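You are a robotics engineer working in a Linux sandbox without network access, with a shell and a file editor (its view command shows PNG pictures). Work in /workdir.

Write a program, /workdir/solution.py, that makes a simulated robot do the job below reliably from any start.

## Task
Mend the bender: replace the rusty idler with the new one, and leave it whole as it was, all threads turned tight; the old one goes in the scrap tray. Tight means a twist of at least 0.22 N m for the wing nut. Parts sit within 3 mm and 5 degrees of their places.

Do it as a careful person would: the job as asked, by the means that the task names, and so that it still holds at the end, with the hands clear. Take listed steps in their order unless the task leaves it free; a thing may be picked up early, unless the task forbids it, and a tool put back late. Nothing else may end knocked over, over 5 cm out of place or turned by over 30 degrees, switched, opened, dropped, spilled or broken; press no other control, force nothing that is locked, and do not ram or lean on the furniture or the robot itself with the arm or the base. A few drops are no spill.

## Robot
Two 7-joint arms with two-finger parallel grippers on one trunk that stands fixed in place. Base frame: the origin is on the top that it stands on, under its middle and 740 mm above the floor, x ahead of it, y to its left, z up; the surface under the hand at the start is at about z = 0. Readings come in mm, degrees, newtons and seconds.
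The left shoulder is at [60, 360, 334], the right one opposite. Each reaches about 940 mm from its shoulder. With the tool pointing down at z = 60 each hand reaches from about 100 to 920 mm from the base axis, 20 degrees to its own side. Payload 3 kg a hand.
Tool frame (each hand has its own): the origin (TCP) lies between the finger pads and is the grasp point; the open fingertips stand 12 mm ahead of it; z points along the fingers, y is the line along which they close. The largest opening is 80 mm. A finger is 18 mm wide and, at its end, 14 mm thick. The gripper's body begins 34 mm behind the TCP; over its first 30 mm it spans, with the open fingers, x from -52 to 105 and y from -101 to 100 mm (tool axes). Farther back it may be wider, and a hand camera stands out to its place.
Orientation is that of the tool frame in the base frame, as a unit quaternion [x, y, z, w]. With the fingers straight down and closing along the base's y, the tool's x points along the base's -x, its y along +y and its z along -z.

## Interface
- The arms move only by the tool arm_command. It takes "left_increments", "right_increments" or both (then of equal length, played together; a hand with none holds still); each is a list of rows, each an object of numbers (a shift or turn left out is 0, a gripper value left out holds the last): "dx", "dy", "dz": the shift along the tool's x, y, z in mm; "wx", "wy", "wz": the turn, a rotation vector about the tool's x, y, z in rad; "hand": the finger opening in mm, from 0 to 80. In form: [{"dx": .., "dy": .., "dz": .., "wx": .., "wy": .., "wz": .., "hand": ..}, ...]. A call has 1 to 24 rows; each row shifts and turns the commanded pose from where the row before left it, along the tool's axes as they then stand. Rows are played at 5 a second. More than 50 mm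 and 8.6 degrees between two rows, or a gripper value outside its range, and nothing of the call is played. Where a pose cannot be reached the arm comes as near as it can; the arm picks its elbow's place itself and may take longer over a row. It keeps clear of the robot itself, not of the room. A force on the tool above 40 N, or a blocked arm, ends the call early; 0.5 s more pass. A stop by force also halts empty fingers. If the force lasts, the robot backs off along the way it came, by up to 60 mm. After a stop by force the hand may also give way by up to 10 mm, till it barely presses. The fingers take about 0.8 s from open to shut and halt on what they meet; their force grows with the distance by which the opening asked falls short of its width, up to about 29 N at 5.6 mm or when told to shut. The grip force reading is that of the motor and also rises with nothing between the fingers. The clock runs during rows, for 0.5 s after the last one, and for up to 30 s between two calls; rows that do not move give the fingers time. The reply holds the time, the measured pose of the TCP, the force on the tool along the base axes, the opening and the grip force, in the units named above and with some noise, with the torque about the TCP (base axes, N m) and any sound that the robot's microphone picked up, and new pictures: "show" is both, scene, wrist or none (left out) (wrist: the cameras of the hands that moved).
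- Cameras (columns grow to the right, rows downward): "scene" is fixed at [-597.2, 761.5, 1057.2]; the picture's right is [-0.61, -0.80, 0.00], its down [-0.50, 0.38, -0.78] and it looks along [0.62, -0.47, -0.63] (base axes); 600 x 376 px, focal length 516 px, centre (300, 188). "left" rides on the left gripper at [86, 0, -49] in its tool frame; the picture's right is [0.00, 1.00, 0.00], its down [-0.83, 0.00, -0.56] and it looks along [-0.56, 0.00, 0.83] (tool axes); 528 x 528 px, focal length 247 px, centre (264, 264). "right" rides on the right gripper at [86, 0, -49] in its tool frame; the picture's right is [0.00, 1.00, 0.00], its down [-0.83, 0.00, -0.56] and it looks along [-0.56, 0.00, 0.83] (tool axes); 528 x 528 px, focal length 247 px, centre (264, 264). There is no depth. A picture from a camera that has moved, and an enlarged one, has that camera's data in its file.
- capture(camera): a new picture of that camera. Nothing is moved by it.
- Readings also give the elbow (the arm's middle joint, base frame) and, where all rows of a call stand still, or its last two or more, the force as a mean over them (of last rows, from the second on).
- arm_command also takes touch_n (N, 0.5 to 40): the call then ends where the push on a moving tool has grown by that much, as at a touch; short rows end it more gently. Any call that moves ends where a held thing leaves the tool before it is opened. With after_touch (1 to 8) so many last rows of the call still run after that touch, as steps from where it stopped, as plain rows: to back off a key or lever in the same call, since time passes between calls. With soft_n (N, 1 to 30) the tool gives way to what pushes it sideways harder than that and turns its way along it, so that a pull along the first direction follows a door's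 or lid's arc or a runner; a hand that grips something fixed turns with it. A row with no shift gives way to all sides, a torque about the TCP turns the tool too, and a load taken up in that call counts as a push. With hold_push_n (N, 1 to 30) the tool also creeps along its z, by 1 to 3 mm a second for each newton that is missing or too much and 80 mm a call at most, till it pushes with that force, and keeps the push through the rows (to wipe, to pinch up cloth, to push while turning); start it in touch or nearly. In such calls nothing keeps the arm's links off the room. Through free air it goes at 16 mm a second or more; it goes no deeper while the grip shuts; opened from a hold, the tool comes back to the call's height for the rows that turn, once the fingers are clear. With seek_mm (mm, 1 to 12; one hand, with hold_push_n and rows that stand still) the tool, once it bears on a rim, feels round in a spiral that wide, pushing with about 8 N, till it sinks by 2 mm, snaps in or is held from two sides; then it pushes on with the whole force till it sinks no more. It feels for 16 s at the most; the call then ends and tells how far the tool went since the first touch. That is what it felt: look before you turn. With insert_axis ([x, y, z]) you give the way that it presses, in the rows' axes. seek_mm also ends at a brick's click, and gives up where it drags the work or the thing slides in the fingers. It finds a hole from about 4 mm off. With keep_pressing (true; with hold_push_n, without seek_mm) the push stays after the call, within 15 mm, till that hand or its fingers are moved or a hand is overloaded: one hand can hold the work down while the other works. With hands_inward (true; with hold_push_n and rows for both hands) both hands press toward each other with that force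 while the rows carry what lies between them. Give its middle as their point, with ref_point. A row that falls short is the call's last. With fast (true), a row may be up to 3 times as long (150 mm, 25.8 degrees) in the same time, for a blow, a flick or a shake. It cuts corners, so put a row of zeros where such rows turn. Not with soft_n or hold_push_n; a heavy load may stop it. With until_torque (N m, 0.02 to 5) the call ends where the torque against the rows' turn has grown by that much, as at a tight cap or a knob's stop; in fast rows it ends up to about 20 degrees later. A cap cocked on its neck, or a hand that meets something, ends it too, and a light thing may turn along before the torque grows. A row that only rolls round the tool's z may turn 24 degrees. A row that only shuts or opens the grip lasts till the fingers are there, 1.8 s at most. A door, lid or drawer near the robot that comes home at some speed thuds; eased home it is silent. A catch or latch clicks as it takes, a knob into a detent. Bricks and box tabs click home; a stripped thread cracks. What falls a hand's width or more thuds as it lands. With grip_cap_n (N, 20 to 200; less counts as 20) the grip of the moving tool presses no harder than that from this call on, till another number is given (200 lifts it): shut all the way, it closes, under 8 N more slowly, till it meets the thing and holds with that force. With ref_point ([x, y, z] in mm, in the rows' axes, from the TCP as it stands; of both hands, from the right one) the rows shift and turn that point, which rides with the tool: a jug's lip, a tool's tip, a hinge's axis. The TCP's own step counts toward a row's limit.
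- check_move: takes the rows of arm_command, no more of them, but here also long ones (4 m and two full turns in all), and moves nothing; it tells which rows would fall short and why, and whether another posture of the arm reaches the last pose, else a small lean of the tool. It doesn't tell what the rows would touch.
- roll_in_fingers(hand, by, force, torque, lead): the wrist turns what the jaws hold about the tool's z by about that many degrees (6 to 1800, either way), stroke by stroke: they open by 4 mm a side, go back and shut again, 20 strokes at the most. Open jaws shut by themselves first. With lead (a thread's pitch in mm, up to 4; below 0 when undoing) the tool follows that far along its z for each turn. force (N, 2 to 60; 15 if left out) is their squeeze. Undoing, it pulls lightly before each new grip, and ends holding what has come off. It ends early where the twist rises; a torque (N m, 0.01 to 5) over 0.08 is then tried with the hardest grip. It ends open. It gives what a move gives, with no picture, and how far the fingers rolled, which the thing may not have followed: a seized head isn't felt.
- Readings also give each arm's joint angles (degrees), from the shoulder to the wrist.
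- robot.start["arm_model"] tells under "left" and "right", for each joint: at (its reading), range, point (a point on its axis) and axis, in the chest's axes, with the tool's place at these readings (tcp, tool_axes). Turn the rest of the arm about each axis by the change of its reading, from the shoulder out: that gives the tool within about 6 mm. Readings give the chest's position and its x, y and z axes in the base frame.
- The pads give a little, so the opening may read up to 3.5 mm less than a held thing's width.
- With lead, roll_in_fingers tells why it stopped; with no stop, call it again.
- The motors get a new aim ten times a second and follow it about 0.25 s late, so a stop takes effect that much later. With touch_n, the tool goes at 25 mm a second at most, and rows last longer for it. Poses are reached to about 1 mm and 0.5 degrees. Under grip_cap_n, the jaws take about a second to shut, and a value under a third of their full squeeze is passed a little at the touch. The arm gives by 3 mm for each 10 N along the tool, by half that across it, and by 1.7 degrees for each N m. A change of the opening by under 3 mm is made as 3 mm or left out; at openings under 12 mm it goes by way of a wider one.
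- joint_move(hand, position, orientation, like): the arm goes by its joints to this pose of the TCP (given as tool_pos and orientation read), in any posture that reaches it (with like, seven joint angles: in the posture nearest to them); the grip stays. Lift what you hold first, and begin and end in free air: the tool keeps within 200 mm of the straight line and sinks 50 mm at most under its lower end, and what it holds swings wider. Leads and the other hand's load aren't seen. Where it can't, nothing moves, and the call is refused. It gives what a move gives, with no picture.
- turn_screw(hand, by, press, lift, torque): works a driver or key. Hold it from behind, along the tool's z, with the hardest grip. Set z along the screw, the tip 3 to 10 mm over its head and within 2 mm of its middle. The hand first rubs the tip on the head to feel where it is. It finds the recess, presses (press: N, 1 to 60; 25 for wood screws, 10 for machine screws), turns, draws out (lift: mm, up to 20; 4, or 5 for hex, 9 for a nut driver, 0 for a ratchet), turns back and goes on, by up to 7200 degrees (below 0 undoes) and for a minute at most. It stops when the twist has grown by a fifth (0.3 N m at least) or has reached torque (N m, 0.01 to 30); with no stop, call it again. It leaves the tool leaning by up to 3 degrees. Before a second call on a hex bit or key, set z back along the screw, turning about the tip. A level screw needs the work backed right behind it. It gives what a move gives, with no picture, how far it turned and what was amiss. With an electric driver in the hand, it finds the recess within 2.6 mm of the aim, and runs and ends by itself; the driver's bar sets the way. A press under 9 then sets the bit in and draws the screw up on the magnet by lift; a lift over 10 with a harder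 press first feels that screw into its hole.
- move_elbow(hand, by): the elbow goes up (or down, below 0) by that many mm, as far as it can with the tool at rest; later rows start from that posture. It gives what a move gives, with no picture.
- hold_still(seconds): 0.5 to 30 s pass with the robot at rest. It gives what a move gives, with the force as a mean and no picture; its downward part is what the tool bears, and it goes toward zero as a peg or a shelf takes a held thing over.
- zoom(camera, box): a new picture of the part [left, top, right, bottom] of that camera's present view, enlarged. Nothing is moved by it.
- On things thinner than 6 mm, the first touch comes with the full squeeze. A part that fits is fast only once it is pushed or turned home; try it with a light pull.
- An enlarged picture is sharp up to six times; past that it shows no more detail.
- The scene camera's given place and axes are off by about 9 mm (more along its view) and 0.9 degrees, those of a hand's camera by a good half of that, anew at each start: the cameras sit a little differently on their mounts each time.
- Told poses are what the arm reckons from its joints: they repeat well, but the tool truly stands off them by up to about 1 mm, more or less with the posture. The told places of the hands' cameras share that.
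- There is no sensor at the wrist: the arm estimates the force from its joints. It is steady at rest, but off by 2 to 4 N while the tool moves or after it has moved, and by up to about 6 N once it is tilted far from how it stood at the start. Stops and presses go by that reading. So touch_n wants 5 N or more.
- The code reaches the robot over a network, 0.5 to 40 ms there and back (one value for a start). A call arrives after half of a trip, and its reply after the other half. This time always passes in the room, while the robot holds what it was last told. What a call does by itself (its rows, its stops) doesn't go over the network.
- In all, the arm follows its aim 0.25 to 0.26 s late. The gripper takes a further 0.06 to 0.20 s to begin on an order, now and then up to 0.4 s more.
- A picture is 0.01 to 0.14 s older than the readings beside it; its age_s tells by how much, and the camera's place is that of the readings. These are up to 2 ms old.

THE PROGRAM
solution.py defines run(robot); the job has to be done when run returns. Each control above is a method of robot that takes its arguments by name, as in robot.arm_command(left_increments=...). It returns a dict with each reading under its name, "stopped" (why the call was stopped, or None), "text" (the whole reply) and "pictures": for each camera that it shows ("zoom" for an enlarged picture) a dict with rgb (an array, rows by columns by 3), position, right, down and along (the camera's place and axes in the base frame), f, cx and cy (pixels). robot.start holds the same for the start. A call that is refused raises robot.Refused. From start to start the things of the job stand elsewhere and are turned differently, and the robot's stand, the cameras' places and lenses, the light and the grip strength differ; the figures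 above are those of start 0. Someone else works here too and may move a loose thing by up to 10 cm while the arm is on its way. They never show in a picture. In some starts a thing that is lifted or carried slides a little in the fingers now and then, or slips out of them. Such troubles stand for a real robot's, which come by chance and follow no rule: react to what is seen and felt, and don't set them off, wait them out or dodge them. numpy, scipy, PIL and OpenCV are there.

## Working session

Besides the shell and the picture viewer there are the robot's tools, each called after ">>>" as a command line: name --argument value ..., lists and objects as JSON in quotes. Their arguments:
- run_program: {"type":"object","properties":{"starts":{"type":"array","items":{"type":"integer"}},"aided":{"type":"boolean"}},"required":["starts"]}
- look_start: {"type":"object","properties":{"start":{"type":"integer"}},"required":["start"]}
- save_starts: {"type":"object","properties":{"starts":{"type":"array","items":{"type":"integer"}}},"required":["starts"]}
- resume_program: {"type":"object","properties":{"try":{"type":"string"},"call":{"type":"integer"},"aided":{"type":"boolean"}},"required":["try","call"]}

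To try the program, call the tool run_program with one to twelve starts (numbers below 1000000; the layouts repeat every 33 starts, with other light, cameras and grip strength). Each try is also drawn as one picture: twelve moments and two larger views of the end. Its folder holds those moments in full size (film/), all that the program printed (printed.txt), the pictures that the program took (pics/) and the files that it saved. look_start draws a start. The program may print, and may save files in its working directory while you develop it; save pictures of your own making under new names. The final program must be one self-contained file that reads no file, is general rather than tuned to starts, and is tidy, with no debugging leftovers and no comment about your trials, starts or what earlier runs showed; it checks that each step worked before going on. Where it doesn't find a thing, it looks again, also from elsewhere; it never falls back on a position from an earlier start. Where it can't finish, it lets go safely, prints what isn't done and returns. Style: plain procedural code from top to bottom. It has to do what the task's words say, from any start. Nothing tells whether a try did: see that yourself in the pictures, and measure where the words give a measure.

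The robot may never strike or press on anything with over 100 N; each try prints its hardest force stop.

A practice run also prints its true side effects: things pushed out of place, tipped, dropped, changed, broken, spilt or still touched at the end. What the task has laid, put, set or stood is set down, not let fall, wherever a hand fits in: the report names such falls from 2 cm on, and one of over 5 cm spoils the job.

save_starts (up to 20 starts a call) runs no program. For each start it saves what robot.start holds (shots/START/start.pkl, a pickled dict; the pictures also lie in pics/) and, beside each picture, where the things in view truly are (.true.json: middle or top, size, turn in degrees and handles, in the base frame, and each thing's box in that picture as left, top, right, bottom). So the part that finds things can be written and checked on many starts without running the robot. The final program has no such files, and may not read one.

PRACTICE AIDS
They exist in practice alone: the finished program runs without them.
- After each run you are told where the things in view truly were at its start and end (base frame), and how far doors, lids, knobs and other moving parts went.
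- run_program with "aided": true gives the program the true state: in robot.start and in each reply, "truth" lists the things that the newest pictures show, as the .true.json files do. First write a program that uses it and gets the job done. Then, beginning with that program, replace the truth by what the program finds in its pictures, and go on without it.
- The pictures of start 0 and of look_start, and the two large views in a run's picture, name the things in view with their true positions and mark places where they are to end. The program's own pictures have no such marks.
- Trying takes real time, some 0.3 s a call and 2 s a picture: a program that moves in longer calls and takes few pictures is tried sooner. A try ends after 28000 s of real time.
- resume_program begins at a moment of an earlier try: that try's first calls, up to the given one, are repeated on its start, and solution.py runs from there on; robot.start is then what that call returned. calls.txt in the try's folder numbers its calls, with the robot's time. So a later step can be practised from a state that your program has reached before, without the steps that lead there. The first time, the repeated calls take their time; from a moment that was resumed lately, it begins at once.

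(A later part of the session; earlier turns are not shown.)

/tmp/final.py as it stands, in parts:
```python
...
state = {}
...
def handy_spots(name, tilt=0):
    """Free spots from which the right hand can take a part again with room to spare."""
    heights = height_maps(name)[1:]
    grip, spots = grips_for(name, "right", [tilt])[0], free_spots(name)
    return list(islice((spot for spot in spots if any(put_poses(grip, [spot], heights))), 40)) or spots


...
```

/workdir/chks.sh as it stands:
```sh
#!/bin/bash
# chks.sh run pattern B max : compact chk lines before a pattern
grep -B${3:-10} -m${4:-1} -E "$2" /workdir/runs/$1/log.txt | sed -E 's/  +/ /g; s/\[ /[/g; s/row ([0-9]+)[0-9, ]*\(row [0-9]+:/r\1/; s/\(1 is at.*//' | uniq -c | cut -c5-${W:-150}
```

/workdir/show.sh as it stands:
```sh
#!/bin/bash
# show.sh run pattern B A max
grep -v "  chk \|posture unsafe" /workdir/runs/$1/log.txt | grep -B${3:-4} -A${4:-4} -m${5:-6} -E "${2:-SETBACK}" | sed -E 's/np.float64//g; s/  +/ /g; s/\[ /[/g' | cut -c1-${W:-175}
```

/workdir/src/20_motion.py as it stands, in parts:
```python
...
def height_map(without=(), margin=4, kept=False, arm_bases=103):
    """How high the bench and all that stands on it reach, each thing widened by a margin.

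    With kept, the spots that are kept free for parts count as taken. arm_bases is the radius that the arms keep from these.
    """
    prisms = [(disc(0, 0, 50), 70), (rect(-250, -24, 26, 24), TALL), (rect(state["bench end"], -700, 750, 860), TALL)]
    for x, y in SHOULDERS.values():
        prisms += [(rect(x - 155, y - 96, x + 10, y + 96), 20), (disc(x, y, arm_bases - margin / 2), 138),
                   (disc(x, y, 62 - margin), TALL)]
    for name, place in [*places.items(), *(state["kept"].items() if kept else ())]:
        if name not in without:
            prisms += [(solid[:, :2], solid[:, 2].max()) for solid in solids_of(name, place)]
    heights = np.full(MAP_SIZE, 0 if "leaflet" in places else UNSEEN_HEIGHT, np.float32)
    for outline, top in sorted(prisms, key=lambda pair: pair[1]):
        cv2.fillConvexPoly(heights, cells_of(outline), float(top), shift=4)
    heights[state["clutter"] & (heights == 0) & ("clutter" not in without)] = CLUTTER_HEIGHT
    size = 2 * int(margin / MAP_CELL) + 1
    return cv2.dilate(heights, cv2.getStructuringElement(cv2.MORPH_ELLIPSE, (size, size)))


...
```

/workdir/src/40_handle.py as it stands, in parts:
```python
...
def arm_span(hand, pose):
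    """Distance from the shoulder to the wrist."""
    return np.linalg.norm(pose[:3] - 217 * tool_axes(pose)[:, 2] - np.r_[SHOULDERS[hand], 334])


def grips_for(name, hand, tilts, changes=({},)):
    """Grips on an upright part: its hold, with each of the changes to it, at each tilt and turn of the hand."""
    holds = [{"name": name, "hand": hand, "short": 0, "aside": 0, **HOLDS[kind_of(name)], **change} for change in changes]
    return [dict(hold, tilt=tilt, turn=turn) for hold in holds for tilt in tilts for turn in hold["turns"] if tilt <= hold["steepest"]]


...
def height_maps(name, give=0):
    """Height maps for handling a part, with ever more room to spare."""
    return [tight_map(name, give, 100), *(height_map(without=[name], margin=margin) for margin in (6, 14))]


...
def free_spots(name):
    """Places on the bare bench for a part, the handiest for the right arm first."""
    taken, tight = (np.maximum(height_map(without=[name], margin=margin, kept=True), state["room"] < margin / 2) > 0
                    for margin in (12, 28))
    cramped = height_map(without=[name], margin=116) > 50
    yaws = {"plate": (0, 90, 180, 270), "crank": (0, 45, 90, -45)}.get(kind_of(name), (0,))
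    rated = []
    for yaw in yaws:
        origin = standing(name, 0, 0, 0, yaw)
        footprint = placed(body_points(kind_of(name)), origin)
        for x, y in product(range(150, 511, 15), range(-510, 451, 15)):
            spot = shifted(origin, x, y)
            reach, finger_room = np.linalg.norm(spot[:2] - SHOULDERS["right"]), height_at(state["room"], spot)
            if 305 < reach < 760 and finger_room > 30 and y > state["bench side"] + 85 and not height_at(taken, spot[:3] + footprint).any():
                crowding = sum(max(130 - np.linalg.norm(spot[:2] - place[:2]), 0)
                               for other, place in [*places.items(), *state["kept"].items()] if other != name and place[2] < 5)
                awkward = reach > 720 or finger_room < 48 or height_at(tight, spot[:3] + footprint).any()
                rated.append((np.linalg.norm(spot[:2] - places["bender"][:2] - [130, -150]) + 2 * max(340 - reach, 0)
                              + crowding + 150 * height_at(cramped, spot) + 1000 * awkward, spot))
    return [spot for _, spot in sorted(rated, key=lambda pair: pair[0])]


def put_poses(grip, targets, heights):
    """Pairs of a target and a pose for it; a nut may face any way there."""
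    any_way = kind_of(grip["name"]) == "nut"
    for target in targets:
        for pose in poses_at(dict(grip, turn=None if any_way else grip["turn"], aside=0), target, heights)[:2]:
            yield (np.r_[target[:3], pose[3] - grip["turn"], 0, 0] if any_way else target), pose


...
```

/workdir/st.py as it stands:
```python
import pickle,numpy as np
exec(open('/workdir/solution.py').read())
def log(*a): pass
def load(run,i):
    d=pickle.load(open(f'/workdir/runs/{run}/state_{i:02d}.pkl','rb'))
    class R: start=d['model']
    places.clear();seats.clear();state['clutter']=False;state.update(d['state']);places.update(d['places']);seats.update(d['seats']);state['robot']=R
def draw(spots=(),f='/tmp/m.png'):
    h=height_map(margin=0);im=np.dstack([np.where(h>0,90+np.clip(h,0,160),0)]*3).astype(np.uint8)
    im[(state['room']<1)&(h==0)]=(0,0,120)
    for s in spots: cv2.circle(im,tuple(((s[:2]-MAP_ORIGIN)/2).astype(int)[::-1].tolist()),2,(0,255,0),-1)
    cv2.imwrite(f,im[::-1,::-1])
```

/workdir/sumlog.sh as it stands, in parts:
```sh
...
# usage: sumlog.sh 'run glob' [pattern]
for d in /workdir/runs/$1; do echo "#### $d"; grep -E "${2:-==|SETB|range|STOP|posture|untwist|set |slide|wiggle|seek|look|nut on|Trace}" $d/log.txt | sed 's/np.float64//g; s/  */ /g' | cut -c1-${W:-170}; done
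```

>>> run_program --starts '[213,247,240,253,232,261,254,260,242,259,248,251]' --aided true

```text
start 213: the program ran to its end; ended at 1915 s after 1311 calls; force stops 1, the hardest at 40 N; side effects: none; picture: runs/050_start213/film.png
truly, at the start (base frame, mm): idler middle [106.0, 192.0, 31.0], turned -90.0 degrees; idler middle [166.0, 401.0, 15.0], turned -87.0 degrees; top plate middle [122.0, 150.0, 57.0], turned -90.0 degrees; crank middle [175.0, 150.0, 100.0], turned 0.0 degrees; wing nut middle [120.0, 242.0, 65.0], turned -90.0 degrees; wing nut middle [120.0, 58.0, 65.0], turned -90.0 degrees; shaft cap middle [137.0, 150.0, 102.0], turned -90.0 degrees; rusty idler middle [106.0, 108.0, 31.0], turned -90.0 degrees; scrap tray top [160.0, -170.0, 4.0], turned -90.0 degrees; rolled hoop middle [460.0, -310.0, 10.0], turned -90.0 degrees; leaflet middle [408.0, 394.0, 133.0], turned -81.0 degrees; rolled hoop middle [440.0, -150.0, 10.0], turned -90.0 degrees; scrap tray middle [160.0, -170.0, 15.0], turned -90.0 degrees
truly, at the end (base frame, mm): idler middle [106.0, 192.0, 31.0], turned -90.0 degrees; idler middle [106.0, 108.0, 31.0], turned 129.0 degrees; drive roller middle [136.0, 150.0, 59.0], turned -89.0 degrees; top plate middle [121.0, 149.0, 57.0], turned -90.0 degrees; crank middle [175.0, 150.0, 101.0], turned 1.0 degrees; wing nut middle [120.0, 242.0, 65.0], turned -63.0 degrees; wing nut middle [120.0, 58.0, 65.0], turned -111.0 degrees; shaft cap middle [136.0, 150.0, 102.0], turned -90.0 degrees; rusty idler middle [178.0, -148.0, 19.0], turned -152.0 degrees; scrap tray top [160.0, -170.0, 4.0], turned -90.0 degrees; leaflet middle [408.0, 394.0, 133.0], turned -81.0 degrees
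the near nut slipped out of the fingers
the right hand did not get through: out of reach
all done

start 247: the program ran to its end; ended at 851 s after 710 calls; force stops 0; side effects: none; picture: runs/050_start247/film.png
truly, at the start (base frame, mm): idler middle [106.0, 192.0, 31.0], turned -90.0 degrees; top plate middle [122.0, 150.0, 57.0], turned -90.0 degrees; crank middle [175.0, 150.0, 100.0], turned 0.0 degrees; wing nut middle [120.0, 242.0, 65.0], turned -90.0 degrees; wing nut middle [120.0, 58.0, 65.0], turned -90.0 degrees; shaft cap middle [137.0, 150.0, 102.0], turned -90.0 degrees; rusty idler middle [106.0, 108.0, 31.0], turned -90.0 degrees; scrap tray top [160.0, -170.0, 4.0], turned -90.0 degrees; leaflet middle [385.0, 409.0, 133.0], turned -85.0 degrees; rolled hoop middle [460.0, -310.0, 10.0], turned -90.0 degrees; rolled hoop middle [440.0, -150.0, 10.0], turned -90.0 degrees; scrap tray middle [160.0, -170.0, 15.0], turned -90.0 degrees
truly, at the end (base frame, mm): idler middle [106.0, 192.0, 31.0], turned -90.0 degrees; idler middle [374.0, -242.0, 15.0], turned 152.0 degrees; drive roller middle [136.0, 150.0, 59.0], turned -90.0 degrees; top plate middle [286.0, 0.0, 10.0], turned -91.0 degrees; crank middle [403.0, 76.0, 30.0], turned 1.0 degrees; wing nut middle [181.0, -15.0, 12.0], turned 73.0 degrees; wing nut middle [330.0, -149.0, 12.0], turned 95.0 degrees; shaft cap middle [360.0, -75.0, 10.0], turned -128.0 degrees; rusty idler middle [177.0, -151.0, 19.0], turned -157.0 degrees; scrap tray top [160.0, -170.0, 4.0], turned -90.0 degrees; rolled hoop middle [460.0, -310.0, 10.0], turned -90.0 degrees; rolled hoop middle [440.0, -150.0, 10.0], turned -90.0 degrees; scrap tray middle [160.0, -170.0,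 15.0], turned -90.0 degrees; leaflet middle [385.0, 409.0, 133.0], turned -85.0 degrees
the left hand did not get through: out of reach
the left arm cannot be put out of the way
the left arm cannot be put out of the way
the left arm cannot be put out of the way
the left arm cannot be put out of the way
the left arm cannot be put out of the way
the left arm cannot be put out of the way
the left arm cannot be put out of the way
the left arm cannot be put out of the way
the left arm cannot be put out of the way
Not done: fit the new idler

start 240: the program ran to its end; ended at 892 s after 1157 calls; force stops 0; side effects: none; picture: runs/050_start240/film.png
truly, at the start (base frame, mm): top plate middle [122.0, 150.0, 57.0], turned -90.0 degrees; crank middle [175.0, 150.0, 100.0], turned 0.0 degrees; wing nut middle [120.0, 242.0, 65.0], turned -90.0 degrees; shaft cap middle [137.0, 150.0, 102.0], turned -90.0 degrees; scrap tray top [160.0, -170.0, 4.0], turned -90.0 degrees; rolled hoop middle [460.0, -310.0, 10.0], turned -90.0 degrees; rolled hoop middle [440.0, -150.0, 10.0], turned -90.0 degrees; leaflet middle [403.0, 225.0, 133.0], turned -77.0 degrees
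truly, at the end (base frame, mm): idler middle [106.0, 192.0, 31.0], turned -90.0 degrees; idler middle [216.0, 497.0, 15.0], turned 78.0 degrees; drive roller middle [136.0, 150.0, 59.0], turned -91.0 degrees; top plate middle [285.0, -91.0, 10.0], turned -90.0 degrees; crank middle [359.0, -209.0, 30.0], turned 90.0 degrees; shaft cap middle [226.0, 45.0, 10.0], turned -83.0 degrees; rusty idler middle [177.0, -149.0, 19.0], turned -29.0 degrees; scrap tray top [160.0, -170.0, 4.0], turned -90.0 degrees; leaflet middle [403.0, 225.0, 133.0], turned -77.0 degrees
the fingers met something on the way down
the right hand gets no view of the bench
the right hand gets no view of the bench
the right hand gets no view of the bench
the right hand gets no view of the bench
the right hand gets no view of the bench
the right hand gets no view of the bench
the right hand gets no view of the bench
the right hand gets no view of the bench
the right hand gets no view of the bench
Not done: fit the new idler
the right hand gets no view of the bench
the right hand gets no view of the bench
the right hand gets no view of the bench
the right hand gets no view of the bench
the right hand gets no view of the bench
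the right hand gets no view of the bench
the right hand gets no view of the bench
the right hand gets no view of the bench
the right hand gets no view of the bench
the right hand gets no view of the bench

start 253: the program ran to its end; ended at 1662 s after 1178 calls; force stops 0; side effects: none; picture: runs/050_start253/film.png
truly, at the start (base frame, mm): idler middle [106.0, 192.0, 31.0], turned -90.0 degrees; idler middle [0.0, 214.0, 15.0], turned -154.0 degrees; top plate middle [122.0, 150.0, 57.0], turned -90.0 degrees; crank middle [175.0, 150.0, 100.0], turned 0.0 degrees; wing nut middle [120.0, 242.0, 65.0], turned -90.0 degrees; wing nut middle [120.0, 58.0, 65.0], turned -90.0 degrees; shaft cap middle [137.0, 150.0, 102.0], turned -90.0 degrees; rusty idler middle [106.0, 108.0, 31.0], turned -90.0 degrees; scrap tray top [160.0, -170.0, 4.0], turned -90.0 degrees; leaflet middle [347.0, 470.0, 133.0], turned -100.0 degrees; rolled hoop middle [460.0, -310.0, 10.0], turned -90.0 degrees; rolled hoop middle [440.0, -150.0, 10.0], turned -90.0 degrees; scrap tray middle [160.0, -170.0, 15.0], turned -90.0 degrees
truly, at the end (base frame, mm): idler middle [106.0, 192.0, 31.0], turned -90.0 degrees; idler middle [106.0, 108.0, 31.0], turned -163.0 degrees; drive roller middle [136.0, 150.0, 59.0], turned -89.0 degrees; top plate middle [121.0, 149.0, 57.0], turned -90.0 degrees; crank middle [175.0, 150.0, 101.0], turned 1.0 degrees; wing nut middle [120.0, 242.0, 65.0], turned -65.0 degrees; wing nut middle [120.0, 58.0, 65.0], turned -108.0 degrees; shaft cap middle [136.0, 150.0, 101.0], turned -91.0 degrees; rusty idler middle [178.0, -151.0, 19.0], turned -157.0 degrees; scrap tray top [160.0, -170.0, 4.0], turned -90.0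 degrees; leaflet middle [347.0, 470.0, 133.0], turned -100.0 degrees
the fingers did not close on the near nut
all done

start 232: the program ran to its end; ended at 1612 s after 1180 calls; force stops 0; side effects: none; picture: runs/050_start232/film.png
truly, at the start (base frame, mm): idler middle [106.0, 192.0, 31.0], turned -90.0 degrees; top plate middle [122.0, 150.0, 57.0], turned -90.0 degrees; crank middle [175.0, 150.0, 100.0], turned 0.0 degrees; wing nut middle [120.0, 58.0, 65.0], turned -90.0 degrees; shaft cap middle [137.0, 150.0, 102.0], turned -90.0 degrees; rusty idler middle [106.0, 108.0, 31.0], turned -90.0 degrees; scrap tray top [160.0, -170.0, 4.0], turned -90.0 degrees; rolled hoop middle [460.0, -310.0, 10.0], turned -90.0 degrees; rolled hoop middle [440.0, -150.0, 10.0], turned -90.0 degrees; leaflet middle [441.0, 410.0, 133.0], turned -87.0 degrees; scrap tray middle [160.0, -170.0, 15.0], turned -90.0 degrees
truly, at the end (base frame, mm): idler middle [106.0, 192.0, 31.0], turned -90.0 degrees; idler middle [106.0, 108.0, 31.0], turned -117.0 degrees; drive roller middle [137.0, 150.0, 59.0], turned -89.0 degrees; top plate middle [122.0, 150.0, 57.0], turned -90.0 degrees; crank middle [176.0, 151.0, 101.0], turned 1.0 degrees; wing nut middle [120.0, 242.0, 65.0], turned -35.0 degrees; wing nut middle [120.0, 58.0, 65.0], turned -106.0 degrees; shaft cap middle [137.0, 150.0, 102.0], turned -90.0 degrees; rusty idler middle [171.0, -153.0, 19.0], turned -157.0 degrees; scrap tray top [159.0, -171.0, 4.0], turned -90.0 degrees; leaflet middle [441.0, 410.0, 133.0], turned -87.0 degrees
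all done

start 261: the program ran to its end; ended at 1181 s after 762 calls; force stops 0; side effects: none; picture: runs/050_start261/film.png
truly, at the start (base frame, mm): idler middle [156.0, 142.0, 31.0], turned -90.0 degrees; idler middle [71.0, 230.0, 15.0], turned 171.0 degrees; top plate middle [172.0, 100.0, 57.0], turned -90.0 degrees; crank middle [225.0, 100.0, 100.0], turned 0.0 degrees; wing nut middle [170.0, 192.0, 65.0], turned -90.0 degrees; wing nut middle [170.0, 8.0, 65.0], turned -90.0 degrees; shaft cap middle [187.0, 100.0, 102.0], turned -90.0 degrees; rusty idler middle [156.0, 58.0, 31.0], turned -90.0 degrees; scrap tray top [210.0, -220.0, 4.0], turned -90.0 degrees; leaflet middle [448.0, 388.0, 133.0], turned -73.0 degrees; rolled hoop middle [490.0, -200.0, 10.0], turned -90.0 degrees; rolled hoop middle [510.0, -360.0, 10.0], turned -90.0 degrees
truly, at the end (base frame, mm): idler middle [156.0, 142.0, 31.0], turned -90.0 degrees; idler middle [156.0, 58.0, 31.0], turned 157.0 degrees; drive roller middle [187.0, 100.0, 59.0], turned -91.0 degrees; top plate middle [172.0, 100.0, 57.0], turned -90.0 degrees; crank middle [226.0, 100.0, 100.0], turned -1.0 degrees; wing nut middle [170.0, 192.0, 65.0], turned 1.0 degrees; wing nut middle [170.0, 8.0, 65.0], turned 8.0 degrees; shaft cap middle [187.0, 100.0, 102.0], turned -90.0 degrees; rusty idler middle [225.0, -199.0, 19.0], turned 45.0 degrees; scrap tray top [210.0, -220.0, 4.0], turned -90.0 degrees; leaflet middle [448.0, 388.0, 133.0], turned -73.0 degrees
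all done

start 254: the program ran to its end; ended at 1303 s after 812 calls; force stops 0; side effects: none; picture: runs/050_start254/film.png
truly, at the start (base frame, mm): idler middle [156.0, 42.0, 31.0], turned -90.0 degrees; idler middle [63.0, 205.0, 15.0], turned 94.0 degrees; drive roller middle [186.0, 0.0, 59.0], turned -90.0 degrees; top plate middle [172.0, 0.0, 57.0], turned -90.0 degrees; crank middle [225.0, 0.0, 100.0], turned 0.0 degrees; wing nut middle [170.0, 92.0, 65.0], turned -90.0 degrees; wing nut middle [170.0, -92.0, 65.0], turned -90.0 degrees; shaft cap middle [187.0, 0.0, 102.0], turned -90.0 degrees; rusty idler middle [156.0, -42.0, 31.0], turned -90.0 degrees; scrap tray top [210.0, -320.0, 4.0], turned -90.0 degrees; rolled hoop middle [490.0, -300.0, 10.0], turned -90.0 degrees; rolled hoop middle [510.0, -460.0, 10.0], turned -90.0 degrees; leaflet middle [459.0, 292.0, 133.0], turned -74.0 degrees
truly, at the end (base frame, mm): idler middle [156.0, 42.0, 31.0], turned -90.0 degrees; idler middle [156.0, -42.0, 31.0], turned 68.0 degrees; drive roller middle [187.0, 0.0, 59.0], turned -90.0 degrees; top plate middle [172.0, 0.0, 57.0], turned -90.0 degrees; crank middle [226.0, 0.0, 100.0], turned 0.0 degrees; wing nut middle [170.0, 92.0, 65.0], turned 9.0 degrees; wing nut middle [170.0, -92.0, 65.0], turned -59.0 degrees; shaft cap middle [188.0, 0.0, 102.0], turned -90.0 degrees; rusty idler middle [227.0, -302.0, 19.0], turned -159.0 degrees; scrap tray top [210.0, -320.0, 4.0], turned -90.0 degrees; leaflet middle [459.0, 292.0, 133.0], turned -74.0 degrees
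all done

start 260: the program ran to its end; ended at 2448 s after 1775 calls; force stops 0; side effects: none; picture: runs/050_start260/film.png
truly, at the start (base frame, mm): idler middle [156.0, 42.0, 31.0], turned -90.0 degrees; idler middle [98.0, 229.0, 15.0], turned 32.0 degrees; top plate middle [172.0, 0.0, 57.0], turned -90.0 degrees; crank middle [225.0, 0.0, 100.0], turned 0.0 degrees; wing nut middle [170.0, 92.0, 65.0], turned -90.0 degrees; wing nut middle [170.0, -92.0, 65.0], turned -90.0 degrees; shaft cap middle [187.0, 0.0, 102.0], turned -90.0 degrees; rusty idler middle [156.0, -42.0, 31.0], turned -90.0 degrees; scrap tray top [210.0, -320.0, 4.0], turned -90.0 degrees; rolled hoop middle [490.0, -300.0, 10.0], turned -90.0 degrees; rolled hoop middle [510.0, -460.0, 10.0], turned -90.0 degrees; leaflet middle [494.0, 139.0, 133.0], turned -93.0 degrees; scrap tray middle [210.0, -320.0, 15.0], turned -90.0 degrees
truly, at the end (base frame, mm): idler middle [156.0, 42.0, 31.0], turned -90.0 degrees; idler middle [156.0, -42.0, 31.0], turned 3.0 degrees; drive roller middle [187.0, 0.0, 59.0], turned -89.0 degrees; top plate middle [172.0, -1.0, 57.0], turned -90.0 degrees; crank middle [226.0, 1.0, 100.0], turned 1.0 degrees; wing nut middle [170.0, 92.0, 65.0], turned -176.0 degrees; wing nut middle [170.0, -92.0, 65.0], turned -48.0 degrees; shaft cap middle [271.0, -13.0, 10.0], turned -53.0 degrees; rusty idler middle [224.0, -297.0, 19.0], turned -163.0 degrees; scrap tray top [210.0, -320.0, 4.0], turned -90.0 degrees; leaflet middle [494.0, 139.0, 133.0], turned -93.0 degrees
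the far nut slipped out of the fingers
the far nut slipped out of the fingers
the fingers did not close on the far nut
the cap slipped out of the fingers
solution.py:995: RuntimeWarning: invalid value encountered in arccos
  log('   close', len(close), aim, spot, '%.2f' % score, 'slope %.0f' % np.degrees(np.arccos(frame_of(name, place)[1][2, 2] - 1e-9)))
no grip reaches the cap
the cap slipped out of the fingers
no grip reaches the cap
no grip reaches the cap
the cap is not to be seen
no grip reaches the cap
no grip reaches the cap
the cap is not to be seen
no grip reaches the cap
Not done: press on the cap

start 242: the program ran to its end; ended at 1211 s after 776 calls; force stops 1, the hardest at 40 N; side effects: none; picture: runs/050_start242/film.png
truly, at the start (base frame, mm): idler middle [156.0, 142.0, 31.0], turned -90.0 degrees; idler middle [181.0, 350.0, 15.0], turned -37.0 degrees; top plate middle [172.0, 100.0, 57.0], turned -90.0 degrees; crank middle [225.0, 100.0, 100.0], turned 0.0 degrees; wing nut middle [170.0, 192.0, 65.0], turned -90.0 degrees; wing nut middle [170.0, 8.0, 65.0], turned -90.0 degrees; shaft cap middle [187.0, 100.0, 102.0], turned -90.0 degrees; rusty idler middle [156.0, 58.0, 31.0], turned -90.0 degrees; leaflet middle [445.0, 361.0, 133.0], turned -88.0 degrees; rolled hoop middle [510.0, -360.0, 10.0], turned -90.0 degrees; rolled hoop middle [490.0, -200.0, 10.0], turned -90.0 degrees
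truly, at the end (base frame, mm): idler middle [156.0, 142.0, 31.0], turned -90.0 degrees; idler middle [156.0, 58.0, 31.0], turned -105.0 degrees; drive roller middle [187.0, 100.0, 59.0], turned -88.0 degrees; top plate middle [172.0, 100.0, 57.0], turned -90.0 degrees; crank middle [226.0, 101.0, 100.0], turned 2.0 degrees; wing nut middle [170.0, 192.0, 65.0], turned -2.0 degrees; wing nut middle [170.0, 8.0, 65.0], turned -2.0 degrees; shaft cap middle [188.0, 100.0, 102.0], turned -89.0 degrees; rusty idler middle [225.0, -200.0, 19.0], turned 48.0 degrees; scrap tray top [210.0, -220.0, 4.0], turned -90.0 degrees; leaflet middle [445.0, 361.0, 133.0], turned -88.0 degrees
all done

start 259: the program ran to its end; ended at 1679 s after 1186 calls; force stops 0; side effects: none; picture: runs/050_start259/film.png
truly, at the start (base frame, mm): idler middle [106.0, 192.0, 31.0], turned -90.0 degrees; idler middle [10.0, 149.0, 15.0], turned -163.0 degrees; top plate middle [122.0, 150.0, 57.0], turned -90.0 degrees; crank middle [175.0, 150.0, 100.0], turned 0.0 degrees; wing nut middle [120.0, 242.0, 65.0], turned -90.0 degrees; wing nut middle [120.0, 58.0, 65.0], turned -90.0 degrees; shaft cap middle [137.0, 150.0, 102.0], turned -90.0 degrees; rusty idler middle [106.0, 108.0, 31.0], turned -90.0 degrees; rolled hoop middle [460.0, -310.0, 10.0], turned -90.0 degrees; rolled hoop middle [440.0, -150.0, 10.0], turned -90.0 degrees; leaflet middle [429.0, 397.0, 133.0], turned -86.0 degrees; scrap tray middle [160.0, -170.0, 15.0], turned -90.0 degrees
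truly, at the end (base frame, mm): idler middle [106.0, 192.0, 31.0], turned -90.0 degrees; idler middle [106.0, 108.0, 31.0], turned 53.0 degrees; drive roller middle [136.0, 150.0, 59.0], turned -92.0 degrees; top plate middle [121.0, 150.0, 57.0], turned -90.0 degrees; crank middle [175.0, 149.0, 100.0], turned -2.0 degrees; wing nut middle [120.0, 242.0, 65.0], turned -53.0 degrees; wing nut middle [120.0, 58.0, 65.0], turned -114.0 degrees; shaft cap middle [137.0, 150.0, 102.0], turned -90.0 degrees; rusty idler middle [173.0, -145.0, 19.0], turned -148.0 degrees; scrap tray top [160.0, -170.0, 4.0], turned -90.0 degrees; leaflet middle [429.0, 397.0, 133.0], turned -86.0 degrees
all done

start 248: the program ran to its end; ended at 1243 s after 750 calls; force stops 0; side effects: none; picture: runs/050_start248/film.png
truly, at the start (base frame, mm): idler middle [156.0, 42.0, 31.0], turned -90.0 degrees; idler middle [102.0, 223.0, 15.0], turned -9.0 degrees; top plate middle [172.0, 0.0, 57.0], turned -90.0 degrees; crank middle [225.0, 0.0, 100.0], turned 0.0 degrees; wing nut middle [170.0, 92.0, 65.0], turned -90.0 degrees; wing nut middle [170.0, -92.0, 65.0], turned -90.0 degrees; shaft cap middle [187.0, 0.0, 102.0], turned -90.0 degrees; rusty idler middle [156.0, -42.0, 31.0], turned -90.0 degrees; leaflet middle [458.0, 242.0, 133.0], turned -105.0 degrees; rolled hoop middle [490.0, -300.0, 10.0], turned -90.0 degrees; rolled hoop middle [510.0, -460.0, 10.0], turned -90.0 degrees
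truly, at the end (base frame, mm): idler middle [156.0, 42.0, 31.0], turned -90.0 degrees; idler middle [156.0, -42.0, 31.0], turned -19.0 degrees; drive roller middle [186.0, 0.0, 59.0], turned -89.0 degrees; top plate middle [171.0, 1.0, 57.0], turned -90.0 degrees; crank middle [225.0, 1.0, 101.0], turned 1.0 degrees; wing nut middle [170.0, 92.0, 65.0], turned 18.0 degrees; wing nut middle [170.0, -92.0, 65.0], turned -49.0 degrees; shaft cap middle [186.0, 0.0, 102.0], turned -91.0 degrees; leaflet middle [458.0, 242.0, 133.0], turned -105.0 degrees
all done

start 251: the program ran to its end; ended at 1319 s after 786 calls; force stops 0; side effects: none; picture: runs/050_start251/film.png
truly, at the start (base frame, mm): idler middle [156.0, 42.0, 31.0], turned -90.0 degrees; drive roller middle [186.0, 0.0, 59.0], turned -90.0 degrees; top plate middle [172.0, 0.0, 57.0], turned -90.0 degrees; crank middle [225.0, 0.0, 100.0], turned 0.0 degrees; wing nut middle [170.0, 92.0, 65.0], turned -90.0 degrees; wing nut middle [170.0, -92.0, 65.0], turned -90.0 degrees; shaft cap middle [187.0, 0.0, 102.0], turned -90.0 degrees; rusty idler middle [156.0, -42.0, 31.0], turned -90.0 degrees; rolled hoop middle [490.0, -300.0, 10.0], turned -90.0 degrees; rolled hoop middle [510.0, -460.0, 10.0], turned -90.0 degrees; leaflet middle [425.0, 280.0, 133.0], turned -111.0 degrees
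truly, at the end (base frame, mm): idler middle [156.0, 42.0, 31.0], turned -90.0 degrees; idler middle [156.0, -42.0, 31.0], turned 180.0 degrees; drive roller middle [187.0, 0.0, 59.0], turned -90.0 degrees; top plate middle [172.0, 0.0, 57.0], turned -90.0 degrees; crank middle [226.0, 0.0, 100.0], turned 0.0 degrees; wing nut middle [170.0, 92.0, 65.0], turned 16.0 degrees; wing nut middle [170.0, -92.0, 65.0], turned -48.0 degrees; shaft cap middle [187.0, 0.0, 102.0], turned -90.0 degrees; leaflet middle [425.0, 280.0, 133.0], turned -111.0 degrees
the fingers did not close on the plate
all done
```

```bash
cd /workdir; ./show.sh 050_start247 "== done 5" 0 14 1 | cut -c1-160; W=170 ./chks.sh 050_start247 "SETBACK the left arm cannot" 8 1; echo ======; ./show.sh 050_start240 "== done 5" 0 22 1 | cut -c1-190; W=170 ./chks.sh 050_start240 "SETBACK the right hand gets no" 8 1
```

```text
== done 5 put the rusty idler in the scrap tray cpu 3.4 t 772.6
 swing 774 [187.8 -144.7 111. 30.7 20.3] F -1.0 0.6 0.7 Tz -0.01 w 59.7 [42, -14, 15, 170, 18, 44, 10] 
 swing 775 [187.6 -144.7 111.1 30.8 20.3] F -0.9 1.7 1.4 Tz 0.08 w 59.7 [54, -14, 1, 170, 13, 43, 14] 
posture 782 [394.6 729.8 413.5 44.4 -0.1] F 0.0 0.3 1.1 Tz -0.05 w 79.9 [-24, -12, -22, 118, -5, 73, 0] 
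grip left [105.3 508.2 15. 43. 40. ] [60, 15, 0, 0]
look new idler [105.3 508.2 0. 0. 0. 0. ] [-3.2 1.6 0. 0. 0. 0. ] 0.59
took new idler 806 [105.8 507.8 15.1 43.1 40.1] F 1.6 1.6 3.5 Tz -0.18 w 39.7 [-33, 15, -25, 170, -8, 36, -8] 
 lifted 809 [105.8 508. 30.9 43.1 39.9] F -0.9 -0.7 -3.2 Tz -0.1 w 39.7 [-32, 10, -27, 171, -11, 39, -7] 
set new idler gap 0.3 829 [375. -241.1 15.3 -107.6 40. ] F 0.5 0.2 1.6 Tz -0.15 w 39.7 [81, 80, -29, 40, 4, 95, -41] 
SETBACK the left hand did not get through: out of reach
 834 [328.6 -400.8 329.6 0.1 -0.2] F -3.9 0.2 1.8 Tz 0.07 w 59.7 [-41, -60, 27, 161, 24, 77, -32] 
SETBACK the left arm cannot be put out of the way
 834 [328.6 -400.8 329.6 0.1 -0.2] F -3.9 0.2 1.8 Tz 0.07 w 59.7 [-41, -60, 27, 161, 24, 77, -32] 
SETBACK the left arm cannot be put out of the way
 834 [328.6 -400.8 329.6 0.1 -0.2] F -3.9 0.2 1.8 Tz 0.07 w 59.7 [-41, -60, 27, 161, 24, 77, -32] 
  1  chk [455.9 718.5 355. 51.4 0. ] ow 2, 3, 4, 5, 6, 7, 8, 9, 10, 11, 12, 13, 14, 15, 16, 17, 18, 19 (row 2: the arm
  1  chk [455.9 718.5 355. 51.4 0. ] ow 2, 3, 4, 5, 6, 7, 8, 9, 10, 11, 12, 13, 14, 15, 16, 17, 18 (row 2: the arm wou
  1  chk [455.9 718.5 355. 51.4 0. ] ow 1, 2, 3, 4, 5, 6, 7, 8, 9, 10, 11, 12, 13, 14, 15, 16, 17, 18 (row 1: the arm 
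  1  chk [455.9 718.5 355. 51.4 0. ] ow 1, 2, 3, 4, 5, 6, 7, 8, 9, 10, 11, 12, 13, 14, 15, 16, 17, 18, 19 (row 1: the 
  2  chk [455.9 718.5 355. 51.4 0. ] ow 1, 2, 3, 4, 5, 6, 7, 8, 9, 10, 11, 12, 13, 14, 15, 16, 17, 18 (row 1: the arm 
  1  chk [455.9 718.5 355. 51.4 0. ] ow 1, 2, 3, 4, 5, 6, 7, 8, 9, 10, 11, 12, 13, 14, 15, 16, 17, 18, 19 (row 1: the 
  1  chk [455.9 718.5 355. 51.4 0. ] ow 1, 2, 3, 4, 5, 6, 7, 8, 9, 10, 11, 12, 13, 14, 15, 16, 17, 18 (row 1: the arm 
  1 SETBACK the left arm cannot be put out of the way
======
== done 5 put the rusty idler in the scrap tray cpu 4.0 t 825.1
 swing 826 [188.8 -143.2 112. 205.3 -19.7] F -0.4 -0.2 -0.6 Tz 0.0 w 59.6 [24, -16, 35, 170, 28, 45, -173] 
 swing 828 [188.8 -143.1 112.2 205.4 -19.6] F -1.1 -0.2 -0.7 Tz -0.04 w 59.6 [37, -15, 20, 170, 22, 43, -168] 
 swing 829 [188.7 -143.3 112. 205.4 -19.7] F -0.1 -1.0 -0.3 Tz -0.06 w 59.6 [51, -14, 5, 170, 16, 42, -164] 
posture 836 [394.6 732.5 412. 44. -0.2] F -1.4 -0.8 0.4 Tz 0.01 w 80.0 [-23, -12, -23, 118, -5, 73, 0] 
grip right [199.7 423.4 15. -21.4 25. ] [78, 15, 7, 14]
look new idler [188.1 413. 0. 68.3 0. 0. ] [0. 1.8 0. 0. 0. 0. ] 0.78
SETBACK the fingers met something on the way down
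 868 [199.7 425.8 33.3 -21.3 25. ] F 0.8 0.1 -0.7 Tz 0.0 w 77.7 [55, 79, 43, 50, -20, 58, 98] STOP in row 2 (right hand): the force on the tool changed by as much as was a 
posture 878 [456.3 717.8 355.1 51.4 0. ] F -1.1 -0.5 -0.2 Tz -0.07 w 80.0 [60, 14, -106, 118, 15, 67, -2] 
posture refused [55.7 63.5 30.7 56.9 -2.6 61. 93.1] it found no way there; nothing moved
posture refused [55.7 63.5 30.7 56.9 -2.6 61. 93.1] it found no way there; nothing moved
posture refused [55.7 63.5 30.7 56.9 -2.6 61. 93.1] it found no way there; nothing moved
SETBACK the right hand gets no view of the bench
 878 [225.3 414.9 123.1 -21.2 24.8] F -0.7 -0.2 -1.0 Tz -0.12 w 71.6 [50, 69, 44, 56, -17, 63, 98] 
posture refused [55.7 63.5 30.7 56.9 -2.6 61. 93.1] it found no way there; nothing moved
posture refused [55.7 63.5 30.7 56.9 -2.6 61. 93.1] it found no way there; nothing moved
posture refused [55.7 63.5 30.7 56.9 -2.6 61. 93.1] it found no way there; nothing moved
SETBACK the right hand gets no view of the bench
 878 [225.3 414.9 123.1 -21.2 24.8] F -0.7 -0.2 -1.0 Tz -0.12 w 71.6 [50, 69, 44, 56, -17, 63, 98] 
posture refused [55.7 63.5 30.7 56.9 -2.6 61. 93.1] it found no way there; nothing moved
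posture refused [55.7 63.5 30.7 56.9 -2.6 61. 93.1] it found no way there; nothing moved
posture refused [55.7 63.5 30.7 56.9 -2.6 61. 93.1] it found no way there; nothing moved
  1  chk [330. 230. 400. 0. 25.] r1 the arm would meet the 
  1  chk [330. 230. 400. 0. 25.] r1 the arm
  1  chk [330. 230. 400. 0. 25.] r1 the
  1  chk [330. 230. 400. 0. 25.] r1 the arm
  1  chk [330. 230. 400. 0. 25.] r1 the arm would meet the 
  1  chk [330. 230. 400. 0. 25.] r1 the arm
  1  chk [330. 230. 400. 0. 25.] r1 the
  1  chk [330. 230. 400. 0. 25.] r1 the arm
  1 SETBACK the right hand gets no view of the bench
```

```bash
cd /workdir && ./show.sh 050_start260 "== done 10" 0 200 1 | grep -v "posture\|swing\|untwist\|  *fit \|locate\|on seat\|hint" | cut -c1-150 | head -30
```

```text
grip right [449.9 -195.2 7. 67.9 0. ] [54, 7, 0, 0]
look cap [449.9 -195.2 0. 0. 0. 0. ] [-1.1 -2.6 0. 0. 0. 0. ] 0.50
took cap 1621 [450.5 -194.8 7. 68.2 0.3] F 2.0 -0.1 0.7 Tz -0.07 w 25.0 [48, 26, -18, 146, 39, 12, -74] 
 lifted 1624 [450.3 -195.1 22.4 68.2 0.3] F 1.1 0.0 0.8 Tz -0.18 w 25.0 [51, 23, -21, 147, 36, 14, -72] 
SETBACK the cap slipped out of the fingers
 1628 [188.9 0.6 151.5 115.2 0.2] F 2.1 -0.3 -0.4 Tz -0.15 w 0.0 [94, -10, -25, 159, -8, 30, -39] 
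 close 3 [283.5 -16.6 9.5] [282.9 -16.7 9.5] 0.63 slope nan
search cap [188.9 0.6 0. 0. 0. 0. ] 3 [282.9 -16.7 0. -15.9 0. 180. ] TRUE [([282, -17, 10], 167, 180)]
SETBACK no grip reaches the cap
 1671 [328. -11.6 194.7 187.2 15. ] F 1.9 -0.4 1.3 Tz -0.18 w 80.0 [61, -9, -8, 154, -27, 27, -111] 
 close 3 [282.2 -16.2 9.5] [282.9 -16.3 9.5] 0.62 slope nan
search cap [282.9 -16.7 0. -15.9 0. 180. ] 3 [282.9 -16.3 0. 70.3 0. 180. ] TRUE [([282, -17, 10], 167, 180)]
upend cap [282.9 -16.3 15. 145.3 -35. ] end [55 45 35 25 15 5] opening 42
took cap 1739 [282.8 -16.8 15.1 145.4 -34.9] F -0.1 -0.4 1.6 Tz -0.06 w 21.1 [54, 24, -5, 142, 67, 41, -158] 
 lifted 1742 [282.5 -16.7 45.2 145.3 -34.9] F 2.3 0.0 -0.5 Tz -0.02 w 21.1 [54, 19, -6, 144, 63, 42, -154] 
SETBACK the cap slipped out of the fingers
 1744 [283.2 -19.2 162.2 143.8 -34.4] F 0.7 0.7 1.1 Tz -0.1 w 0.0 [53, -2, -8, 149, 48, 49, -135] 
 close 3 [271.5 -12.8 9.5] [271.8 -12.4 9.5] 0.62 slope 0
search cap [283.2 -19.2 0. 70.3 0. 180. ] 3 [271.8 -12.4 0. -91.8 0. 0. ] TRUE [([271, -13, 10], -53, 0)]
SETBACK no grip reaches the cap
 1814 [329.5 -400.3 330.2 -0.2 0.1] F 1.4 -0.5 0.0 Tz -0.15 w 79.6 [5, -55, -12, 162, -10, 73, 2] 
 close 3 [271.8 -12.7 9.5] [271.8 -12.3 9.5] 0.62 slope 0
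search cap [271.8 -12.4 0. -91.8 0. 0. ] 3 [271.8 -12.3 0. -63.5 0. 0. ] TRUE [([271, -13, 10], -53, 0)]
SETBACK no grip reaches the cap
 1882 [330.5 -399.9 330. 0. 0. ] F 0.6 -0.6 0.3 Tz -0.2 w 79.6 [6, -55, -12, 162, -10, 72, 2] 
 close 3 [186.1 1. 106.5] [250.4 -6.4 51.2] 0.02 slope 55
search cap [271.8 -12.3 0. -63.5 0. 0. ] 3 None TRUE [([271, -13, 10], -53, 0)]
search cap (300, -100) 3 None TRUE [([271, -13, 10], -53, 0)]
search cap (200, 400) 1 None TRUE [([271, -13, 10], -53, 0)]
search cap (50, 150) 3 None TRUE [([271, -13, 10], -53, 0)]
```

```bash
cd /workdir && cat > /tmp/q.py <<'E'
import sys;sys.path.insert(0,'/workdir')
exec(open('/workdir/st.py').read())
for run,tilt in (('050_start247',40),('050_start213',50)):
    load(run,6);name='new idler';print(state['bench side'],state['bench end'])
    spots=handy_spots(name,0);al=free_spots(name);print(len(spots),len(al),[tuple(s[:2].astype(int).tolist()) for s in spots[:14]])
    g=grips_for(name,'left',[tilt])[0];h=height_maps(name)
    print([(tuple(p[[0,1,3]].astype(int).tolist()),int(arm_span('left',p))) for t,p in islice(put_poses(g,spots,h),0,24,2)])
    print([(tuple(p[[0,1,3]].astype(int).tolist()),int(arm_span('left',p))) for t,p in islice(put_poses(g,sorted(spots,key=lambda s:-s[1]),h),0,12,2)])
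E
python3 /tmp/q.py; ./show.sh 050_start213 "== done 5" 0 200 1 | grep -v "posture\|swing\|untwist\|  *fit \|locate\|on seat\|hint" | sed -n '1,/== done 6/p' | cut -c1-170 | head -30; grep -h "STOP" runs/050_start{213,242}/log.txt | grep -v "torque\|changed by as" | cut -c1-220 | head
```

```text
-500.0 582.0
40 213 [(375, -240), (255, 165), (360, -225), (240, 165), (255, 180), (360, -240), (240, 180), (360, -255), (255, 195), (345, -225), (240, 195), (360, -270), (345, -240), (255, 210)]
[((375, -240, -110), 792), ((255, 165, -81), 425), ((360, -225, -107), 777), ((240, 165, -80), 418), ((255, 180, -81), 413), ((360, -240, -108), 790), ((360, -255, -114), 794), ((255, 195, -130), 328), ((345, -225, -109), 771), ((360, -270, -124), 791), ((345, -240, -109), 784), ((255, 210, -124), 326)]
[((255, 225, -118), 325), ((240, 225, -114), 326), ((255, 195, -130), 328), ((255, 180, -81), 413), ((255, 165, -81), 425), ((240, 165, -80), 418)]
-502.0 580.0
40 239 [(240, 225), (240, 255), (435, -150), (375, 0), (225, 300), (375, -240), (255, 165), (225, 315), (270, 165), (285, 165), (240, 165), (255, 180), (270, 180), (360, -240)]
[((435, -150, -98), 780), ((375, 0, -138), 537), ((225, 300, -76), 349), ((375, -240, -122), 794), ((255, 165, -81), 458), ((225, 315, -81), 335), ((270, 165, -84), 461), ((285, 165, -88), 463), ((240, 165, -74), 457), ((255, 180, -78), 449), ((270, 180, -91), 440), ((360, -240, -123), 788)]
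[((225, 315, -81), 335), ((225, 300, -79), 346), ((255, 240, -118), 340), ((270, 240, -122), 337), ((285, 240, -130), 327), ((270, 225, -116), 361)]
== done 5 put the rusty idler in the scrap tray cpu 3.8 t 893.7
grip right [173.6 384.3 15. 181. -35. ] [78, 15, 7, 14]
look new idler [166.4 398.2 0. -132.3 0. 0. ] [-2. 1.6 0. 0. 0. 0. ] 0.56
SETBACK the right hand did not get through: out of reach
 927 [172.8 386.1 58.3 180.6 -34.9] F -0.8 -1.3 2.9 Tz 0.06 w 77.7 [55, 75, 39, 51, -4, 72, -107] 
 close 2 [165.7 397.9 15. ] [165.8 397.9 15. ] 0.94 slope 0
search new idler [164.4 399.8 0. -132.3 0. 0. ] 2 [165.8 397.9 0. 178.4 0. 0. ] TRUE [([106, 192, 31], -90, 0), ([166, 401, 15], -87, 0)]
grip left [179.5 390.4 24. 34.7 50. ] [78, 24, 7, -14]
look new idler [165.8 397.9 0. 178.4 0. 0. ] [-1.5 7.1 0. 0. 0. 0. ] 0.88
took new idler 1080 [179.8 390.6 24.7 34.6 49.9] F -2.0 -0.1 0.0 Tz -0.05 w 39.1 [-8, 16, -12, 167, 18, 48, -5] 
 lifted 1083 [179.3 390.5 40.4 34.6 49.9] F -1.8 1.2 -4.2 Tz -0.02 w 39.1 [-8, 11, -14, 168, 15, 51, -3] 
set new idler gap 5.2 1092 [241.6 247.3 29.2 -81.3 50.5] F 0.2 -0.8 3.9 Tz -0.1 w 39.1 [31, 19, 16, 156, -36, 58, 1] 
grip right [240.5 254.3 15. 121.6 0. ] [60, 15, 0, 0]
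look new idler [240.5 254.3 0. 0. 0. 0. ] [-0.1 -1.8 0. 0. 0. 0. ] 0.79
took new idler 1126 [240.6 254.2 15.5 121.4 0.1] F 0.7 -1.3 0.7 Tz 0.33 w 40.0 [50, 47, 25, 103, -31, 37, -29] 
 lifted 1129 [239.9 254.3 31.7 121.4 0.2] F -0.3 -1.2 -2.4 Tz 0.18 w 40.0 [49, 45, 26, 104, -30, 38, -29] 
slide idler gap 5.3 1139 [106.1 107.7 36.3 96.6 -0.2] F -0.2 5.4 -0.6 Tz 0.3 w 40.0 [56, 25, 24, 140, -31, 19, 10] 
grip right [300.8 -0.2 17. 90. 0. ] [50, 17, 0, 0]
look plate [300.8 -0.2 0. 0. 0. 0. ] [-0.7 1.8 0. 0.6 0. 0. ] 0.74
took plate 1156 [301. 0. 17.8 90.2 -0.2] F 0.7 -0.1 0.5 Tz 0.21 w 26.7 [61, 22, -3, 148, 8, 10, -40] 
 lifted 1159 [301.8 0.3 33.9 90.2 -0.2] F 0.9 -1.1 -6.0 Tz 0.22 w 26.7 [62, 19, -4, 148, 7, 12, -39] 
slide plate gap 0.9 1169 [135.2 148.5 64.9 90.2 -0. ] F -0.7 -1.9 1.0 Tz 0.28 w 26.7 [85, 22, -3, 134, 3, 24, -11] 
grip right [180.5 -14.9 12. 97.6 32. ] [52, 12, 0, 0]
look far nut [180.5 -14.9 0. 82.6 0. 0. ] [-0.6 -2.5 0. -0.8 0. 0. ] 0.82
took far nut 1180 [180.8 -14.8 11.7 97.5 32.1] F 1.3 -1.8 1.1 Tz 0.31 w 15.7 [83, 26, -7, 138, -11, 47, -12] 
 lifted 1183 [180.4 -15.1 27.6 97.6 31.9] F 1.9 -2.4 0.0 Tz 0.12 w 15.7 [83, 23, -7, 140, -12, 48, -12] 
nut on gap -0.5 1196 [120.7 241.1 72.5 -32.9 32.3] F 2.0 1.6 4.4 Tz 0.27 w 15.7 [48, 36, 34, 121, 34, 21, 76] 
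 turned 1198 [119.6 240.6 72.2 -94.3 32.1] F 0.9 -0.1 5.1 Tz 0.44 w 15.7 [55, 42, 41, 123, 64, -26, 106] 
 pull -0.0 1200 [119.6 240.7 72.1 -94.4 31.7] F -1.7 -1.5 -11.7 Tz 0.39 w 15.7 [56, 41, 40, 122, 66, -25, 105] 
 grasp -83 1207 [120.8 241.2 72.6 -26.7 31.9] F -0.3 4.8 1.6 Tz 0.09 w 38.3 [48, 36, 32, 119, 31, 26, 73] 
stroke -116 59.7 1588 [120.9  56.8  71.9 140.2   0.1] F 1.4 -0.5 0.2 Tz 0.17 w 15.7 [80, 11, 2, 152, -2, 17, -57] STOP in row 15 (right hand): the held thing left the tool; the commanded pose 
stroke -19 59.4 1595 [118.3  56.5  72.  221.3  -0.1] F 0.2 -1.5 0.3 Tz 0.32 w 15.7 [64, 11, 16, 152, -10, 18, -132] STOP in row 3 (right hand): the held thing left the tool; the commanded pose  
```

```bash
cd /workdir && grep -n -i "force" runs/050_start213/calls.txt | head -5 | cut -c1-200; tail -3 runs/050_start213/calls.txt | cut -c1-200; for s in 213 242; do awk '/F /{ n=split($0,a," F "); split(a[2],f," "); m=sqrt(f[1]^2+f[2]^2+f[3]^2); if (m>24) print }' runs/050_start$s/log.txt | sed 's/  */ /g' | cut -c1-200 | head -6; grep -h "STOP" runs/050_start$s/log.txt | grep -v "torque\|changed by as\|held thing" | sed 's/  */ /g'| cut -c1-250; done
```

```text
1302 1911.4 s check_move
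1303 1914.7 s arm_command
1304 1914.7 s capture
```

```bash
cd /workdir && ls runs/050_start213 | tr '\n' ' '; cat runs/050_start242/printed.txt | head; grep -v "arm_command$\|check_move$\|capture$\|zoom$\|joint_move$" runs/050_start242/calls.txt | head -10 | cut -c1-200;  grep -B2 -A2 "STOP" runs/050_start242/log.txt | grep -v chk | sed 's/  */ /g'| cut -c1-170 | head -40
```

```text
calls.txt film film.png log.txt pics printed.txt solution.py state_00.pkl state_01.pkl state_02.pkl state_03.pkl state_04.pkl state_05.pkl state_06.pkl state_07.pkl state_08.pkl state_09.pkl state_10.pkl state_11.pkl state_12.pkl truth.jsonl all done
stroke -100 54.3 846 [169.9 191.7 65.7 59.5 0.3] F -2.3 2.9 0.3 Tz 0.11 w 15.6 [101, 29, -21, 123, 20, 31, 5] 
 grasp 80 850 [169.9 192. 66.1 140. -0.1] F -0.2 -0.2 -0.3 Tz -0.12 w 38.2 [85, 27, -6, 124, 6, 28, -65] 
stroke -6 54.3 852 [170. 192. 66.1 134.5 -0.1] F -0.4 -0.5 1.6 Tz 0.14 w 38.2 [86, 27, -7, 124, 6, 28, -60] STOP in row 3 (right hand): the torque grew by the amount aske
stroke -3 54.3 852 [170. 192. 66.1 131.2 -0.1] F 0.9 -1.0 1.5 Tz 0.02 w 38.2 [87, 28, -8, 124, 7, 29, -57] 
 twist 0.14 False
--
 twist 0.05 True
 grasp 80 877 [169.9 192.1 66.5 139.5 0. ] F 1.8 1.7 0.8 Tz -0.22 w 38.2 [84, 27, -5, 124, 5, 29, -64] 
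stroke -7 53.7 878 [170. 192.1 66.4 132.6 0. ] F 2.9 0.4 0.7 Tz 0.16 w 38.2 [86, 28, -7, 124, 7, 29, -59] STOP in row 4 (right hand): the torque grew by the amount asked;
stroke -3 53.7 879 [170. 192.2 66.4 129.8 0. ] F 2.0 0.0 0.5 Tz 0.15 w 38.2 [87, 28, -8, 124, 7, 29, -56] 
 twist 0.02 False
--
 twist -0.03 False
 grasp -19 893 [170.1 191.9 65.1 159.9 -0.1] F 0.0 -1.5 1.4 Tz -0.09 w 15.8 [80, 27, -2, 124, 2, 29, -82] 
stroke -51 53.3 898 [170. 191.9 64.9 109. -0.2] F 0.2 1.4 0.0 Tz 0.01 w 15.8 [90, 28, -11, 124, 11, 29, -38] STOP in row 15 (right hand): the torque grew by the amount as
stroke -8 53.2 900 [170. 191.9 64.9 101.4 -0.2] F 0.0 1.7 -0.2 Tz 0.15 w 15.8 [92, 28, -12, 124, 12, 29, -31] 
 twist 0.03 True
 grasp 81 905 [169.9 192. 65.4 181.4 -0. ] F -1.5 3.4 -0.4 Tz 0.01 w 38.2 [75, 27, 3, 124, -3, 29, -100] 
stroke -72 53.0 911 [170. 192. 65.2 109. -0.1] F 0.5 0.4 0.7 Tz -0.07 w 38.2 [90, 28, -11, 124, 11, 29, -38] STOP in row 20 (right hand): the torque grew by the amount as
stroke -2 53.0 912 [170. 192. 65.2 106.7 -0.1] F -0.1 0.1 -0.4 Tz 0.43 w 38.2 [90, 28, -11, 124, 11, 29, -36] 
 twist 0.29 False
 grasp 2 916 [170.5 192.2 65.6 185.8 0.3] F -0.6 3.8 0.1 Tz 0.08 w 15.4 [75, 27, 3, 124, -4, 28, -104] 
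stroke -35 52.9 920 [170.6 191.9 65.6 151. 0.3] F -1.2 -0.1 -1.1 Tz -0.27 w 15.8 [81, 27, -2, 124, 1, 29, -73] STOP in row 11 (right hand): the torque grew by the amount 
stroke -6 52.9 921 [170.3 192. 65.5 144.7 0.1] F -1.5 0.8 0.8 Tz 0.51 w 16.0 [82, 27, -3, 124, 2, 28, -68] 
 twist 0.46 True
--
 twist 0.23 False
 grasp -88 1095 [170.4 8.1 65.2 202.6 -0.2] F -0.3 -1.1 0.0 Tz 0.17 w 38.4 [62, 9, 10, 158, -6, 14, -125] 
stroke -116 52.9 1104 [170.4 8.4 65.1 86.3 -0.3] F -0.7 -1.6 0.9 Tz -0.23 w 38.4 [82, 9, -7, 158, 6, 13, -18] STOP in row 9 (right hand): the torque grew by the amount as
stroke -1 52.9 1105 [170.3 8.2 65.2 84.8 0.2] F -0.1 -1.5 1.7 Tz 0.42 w 38.4 [83, 9, -8, 158, 5, 13, -15] 
 twist 0.47 False
```

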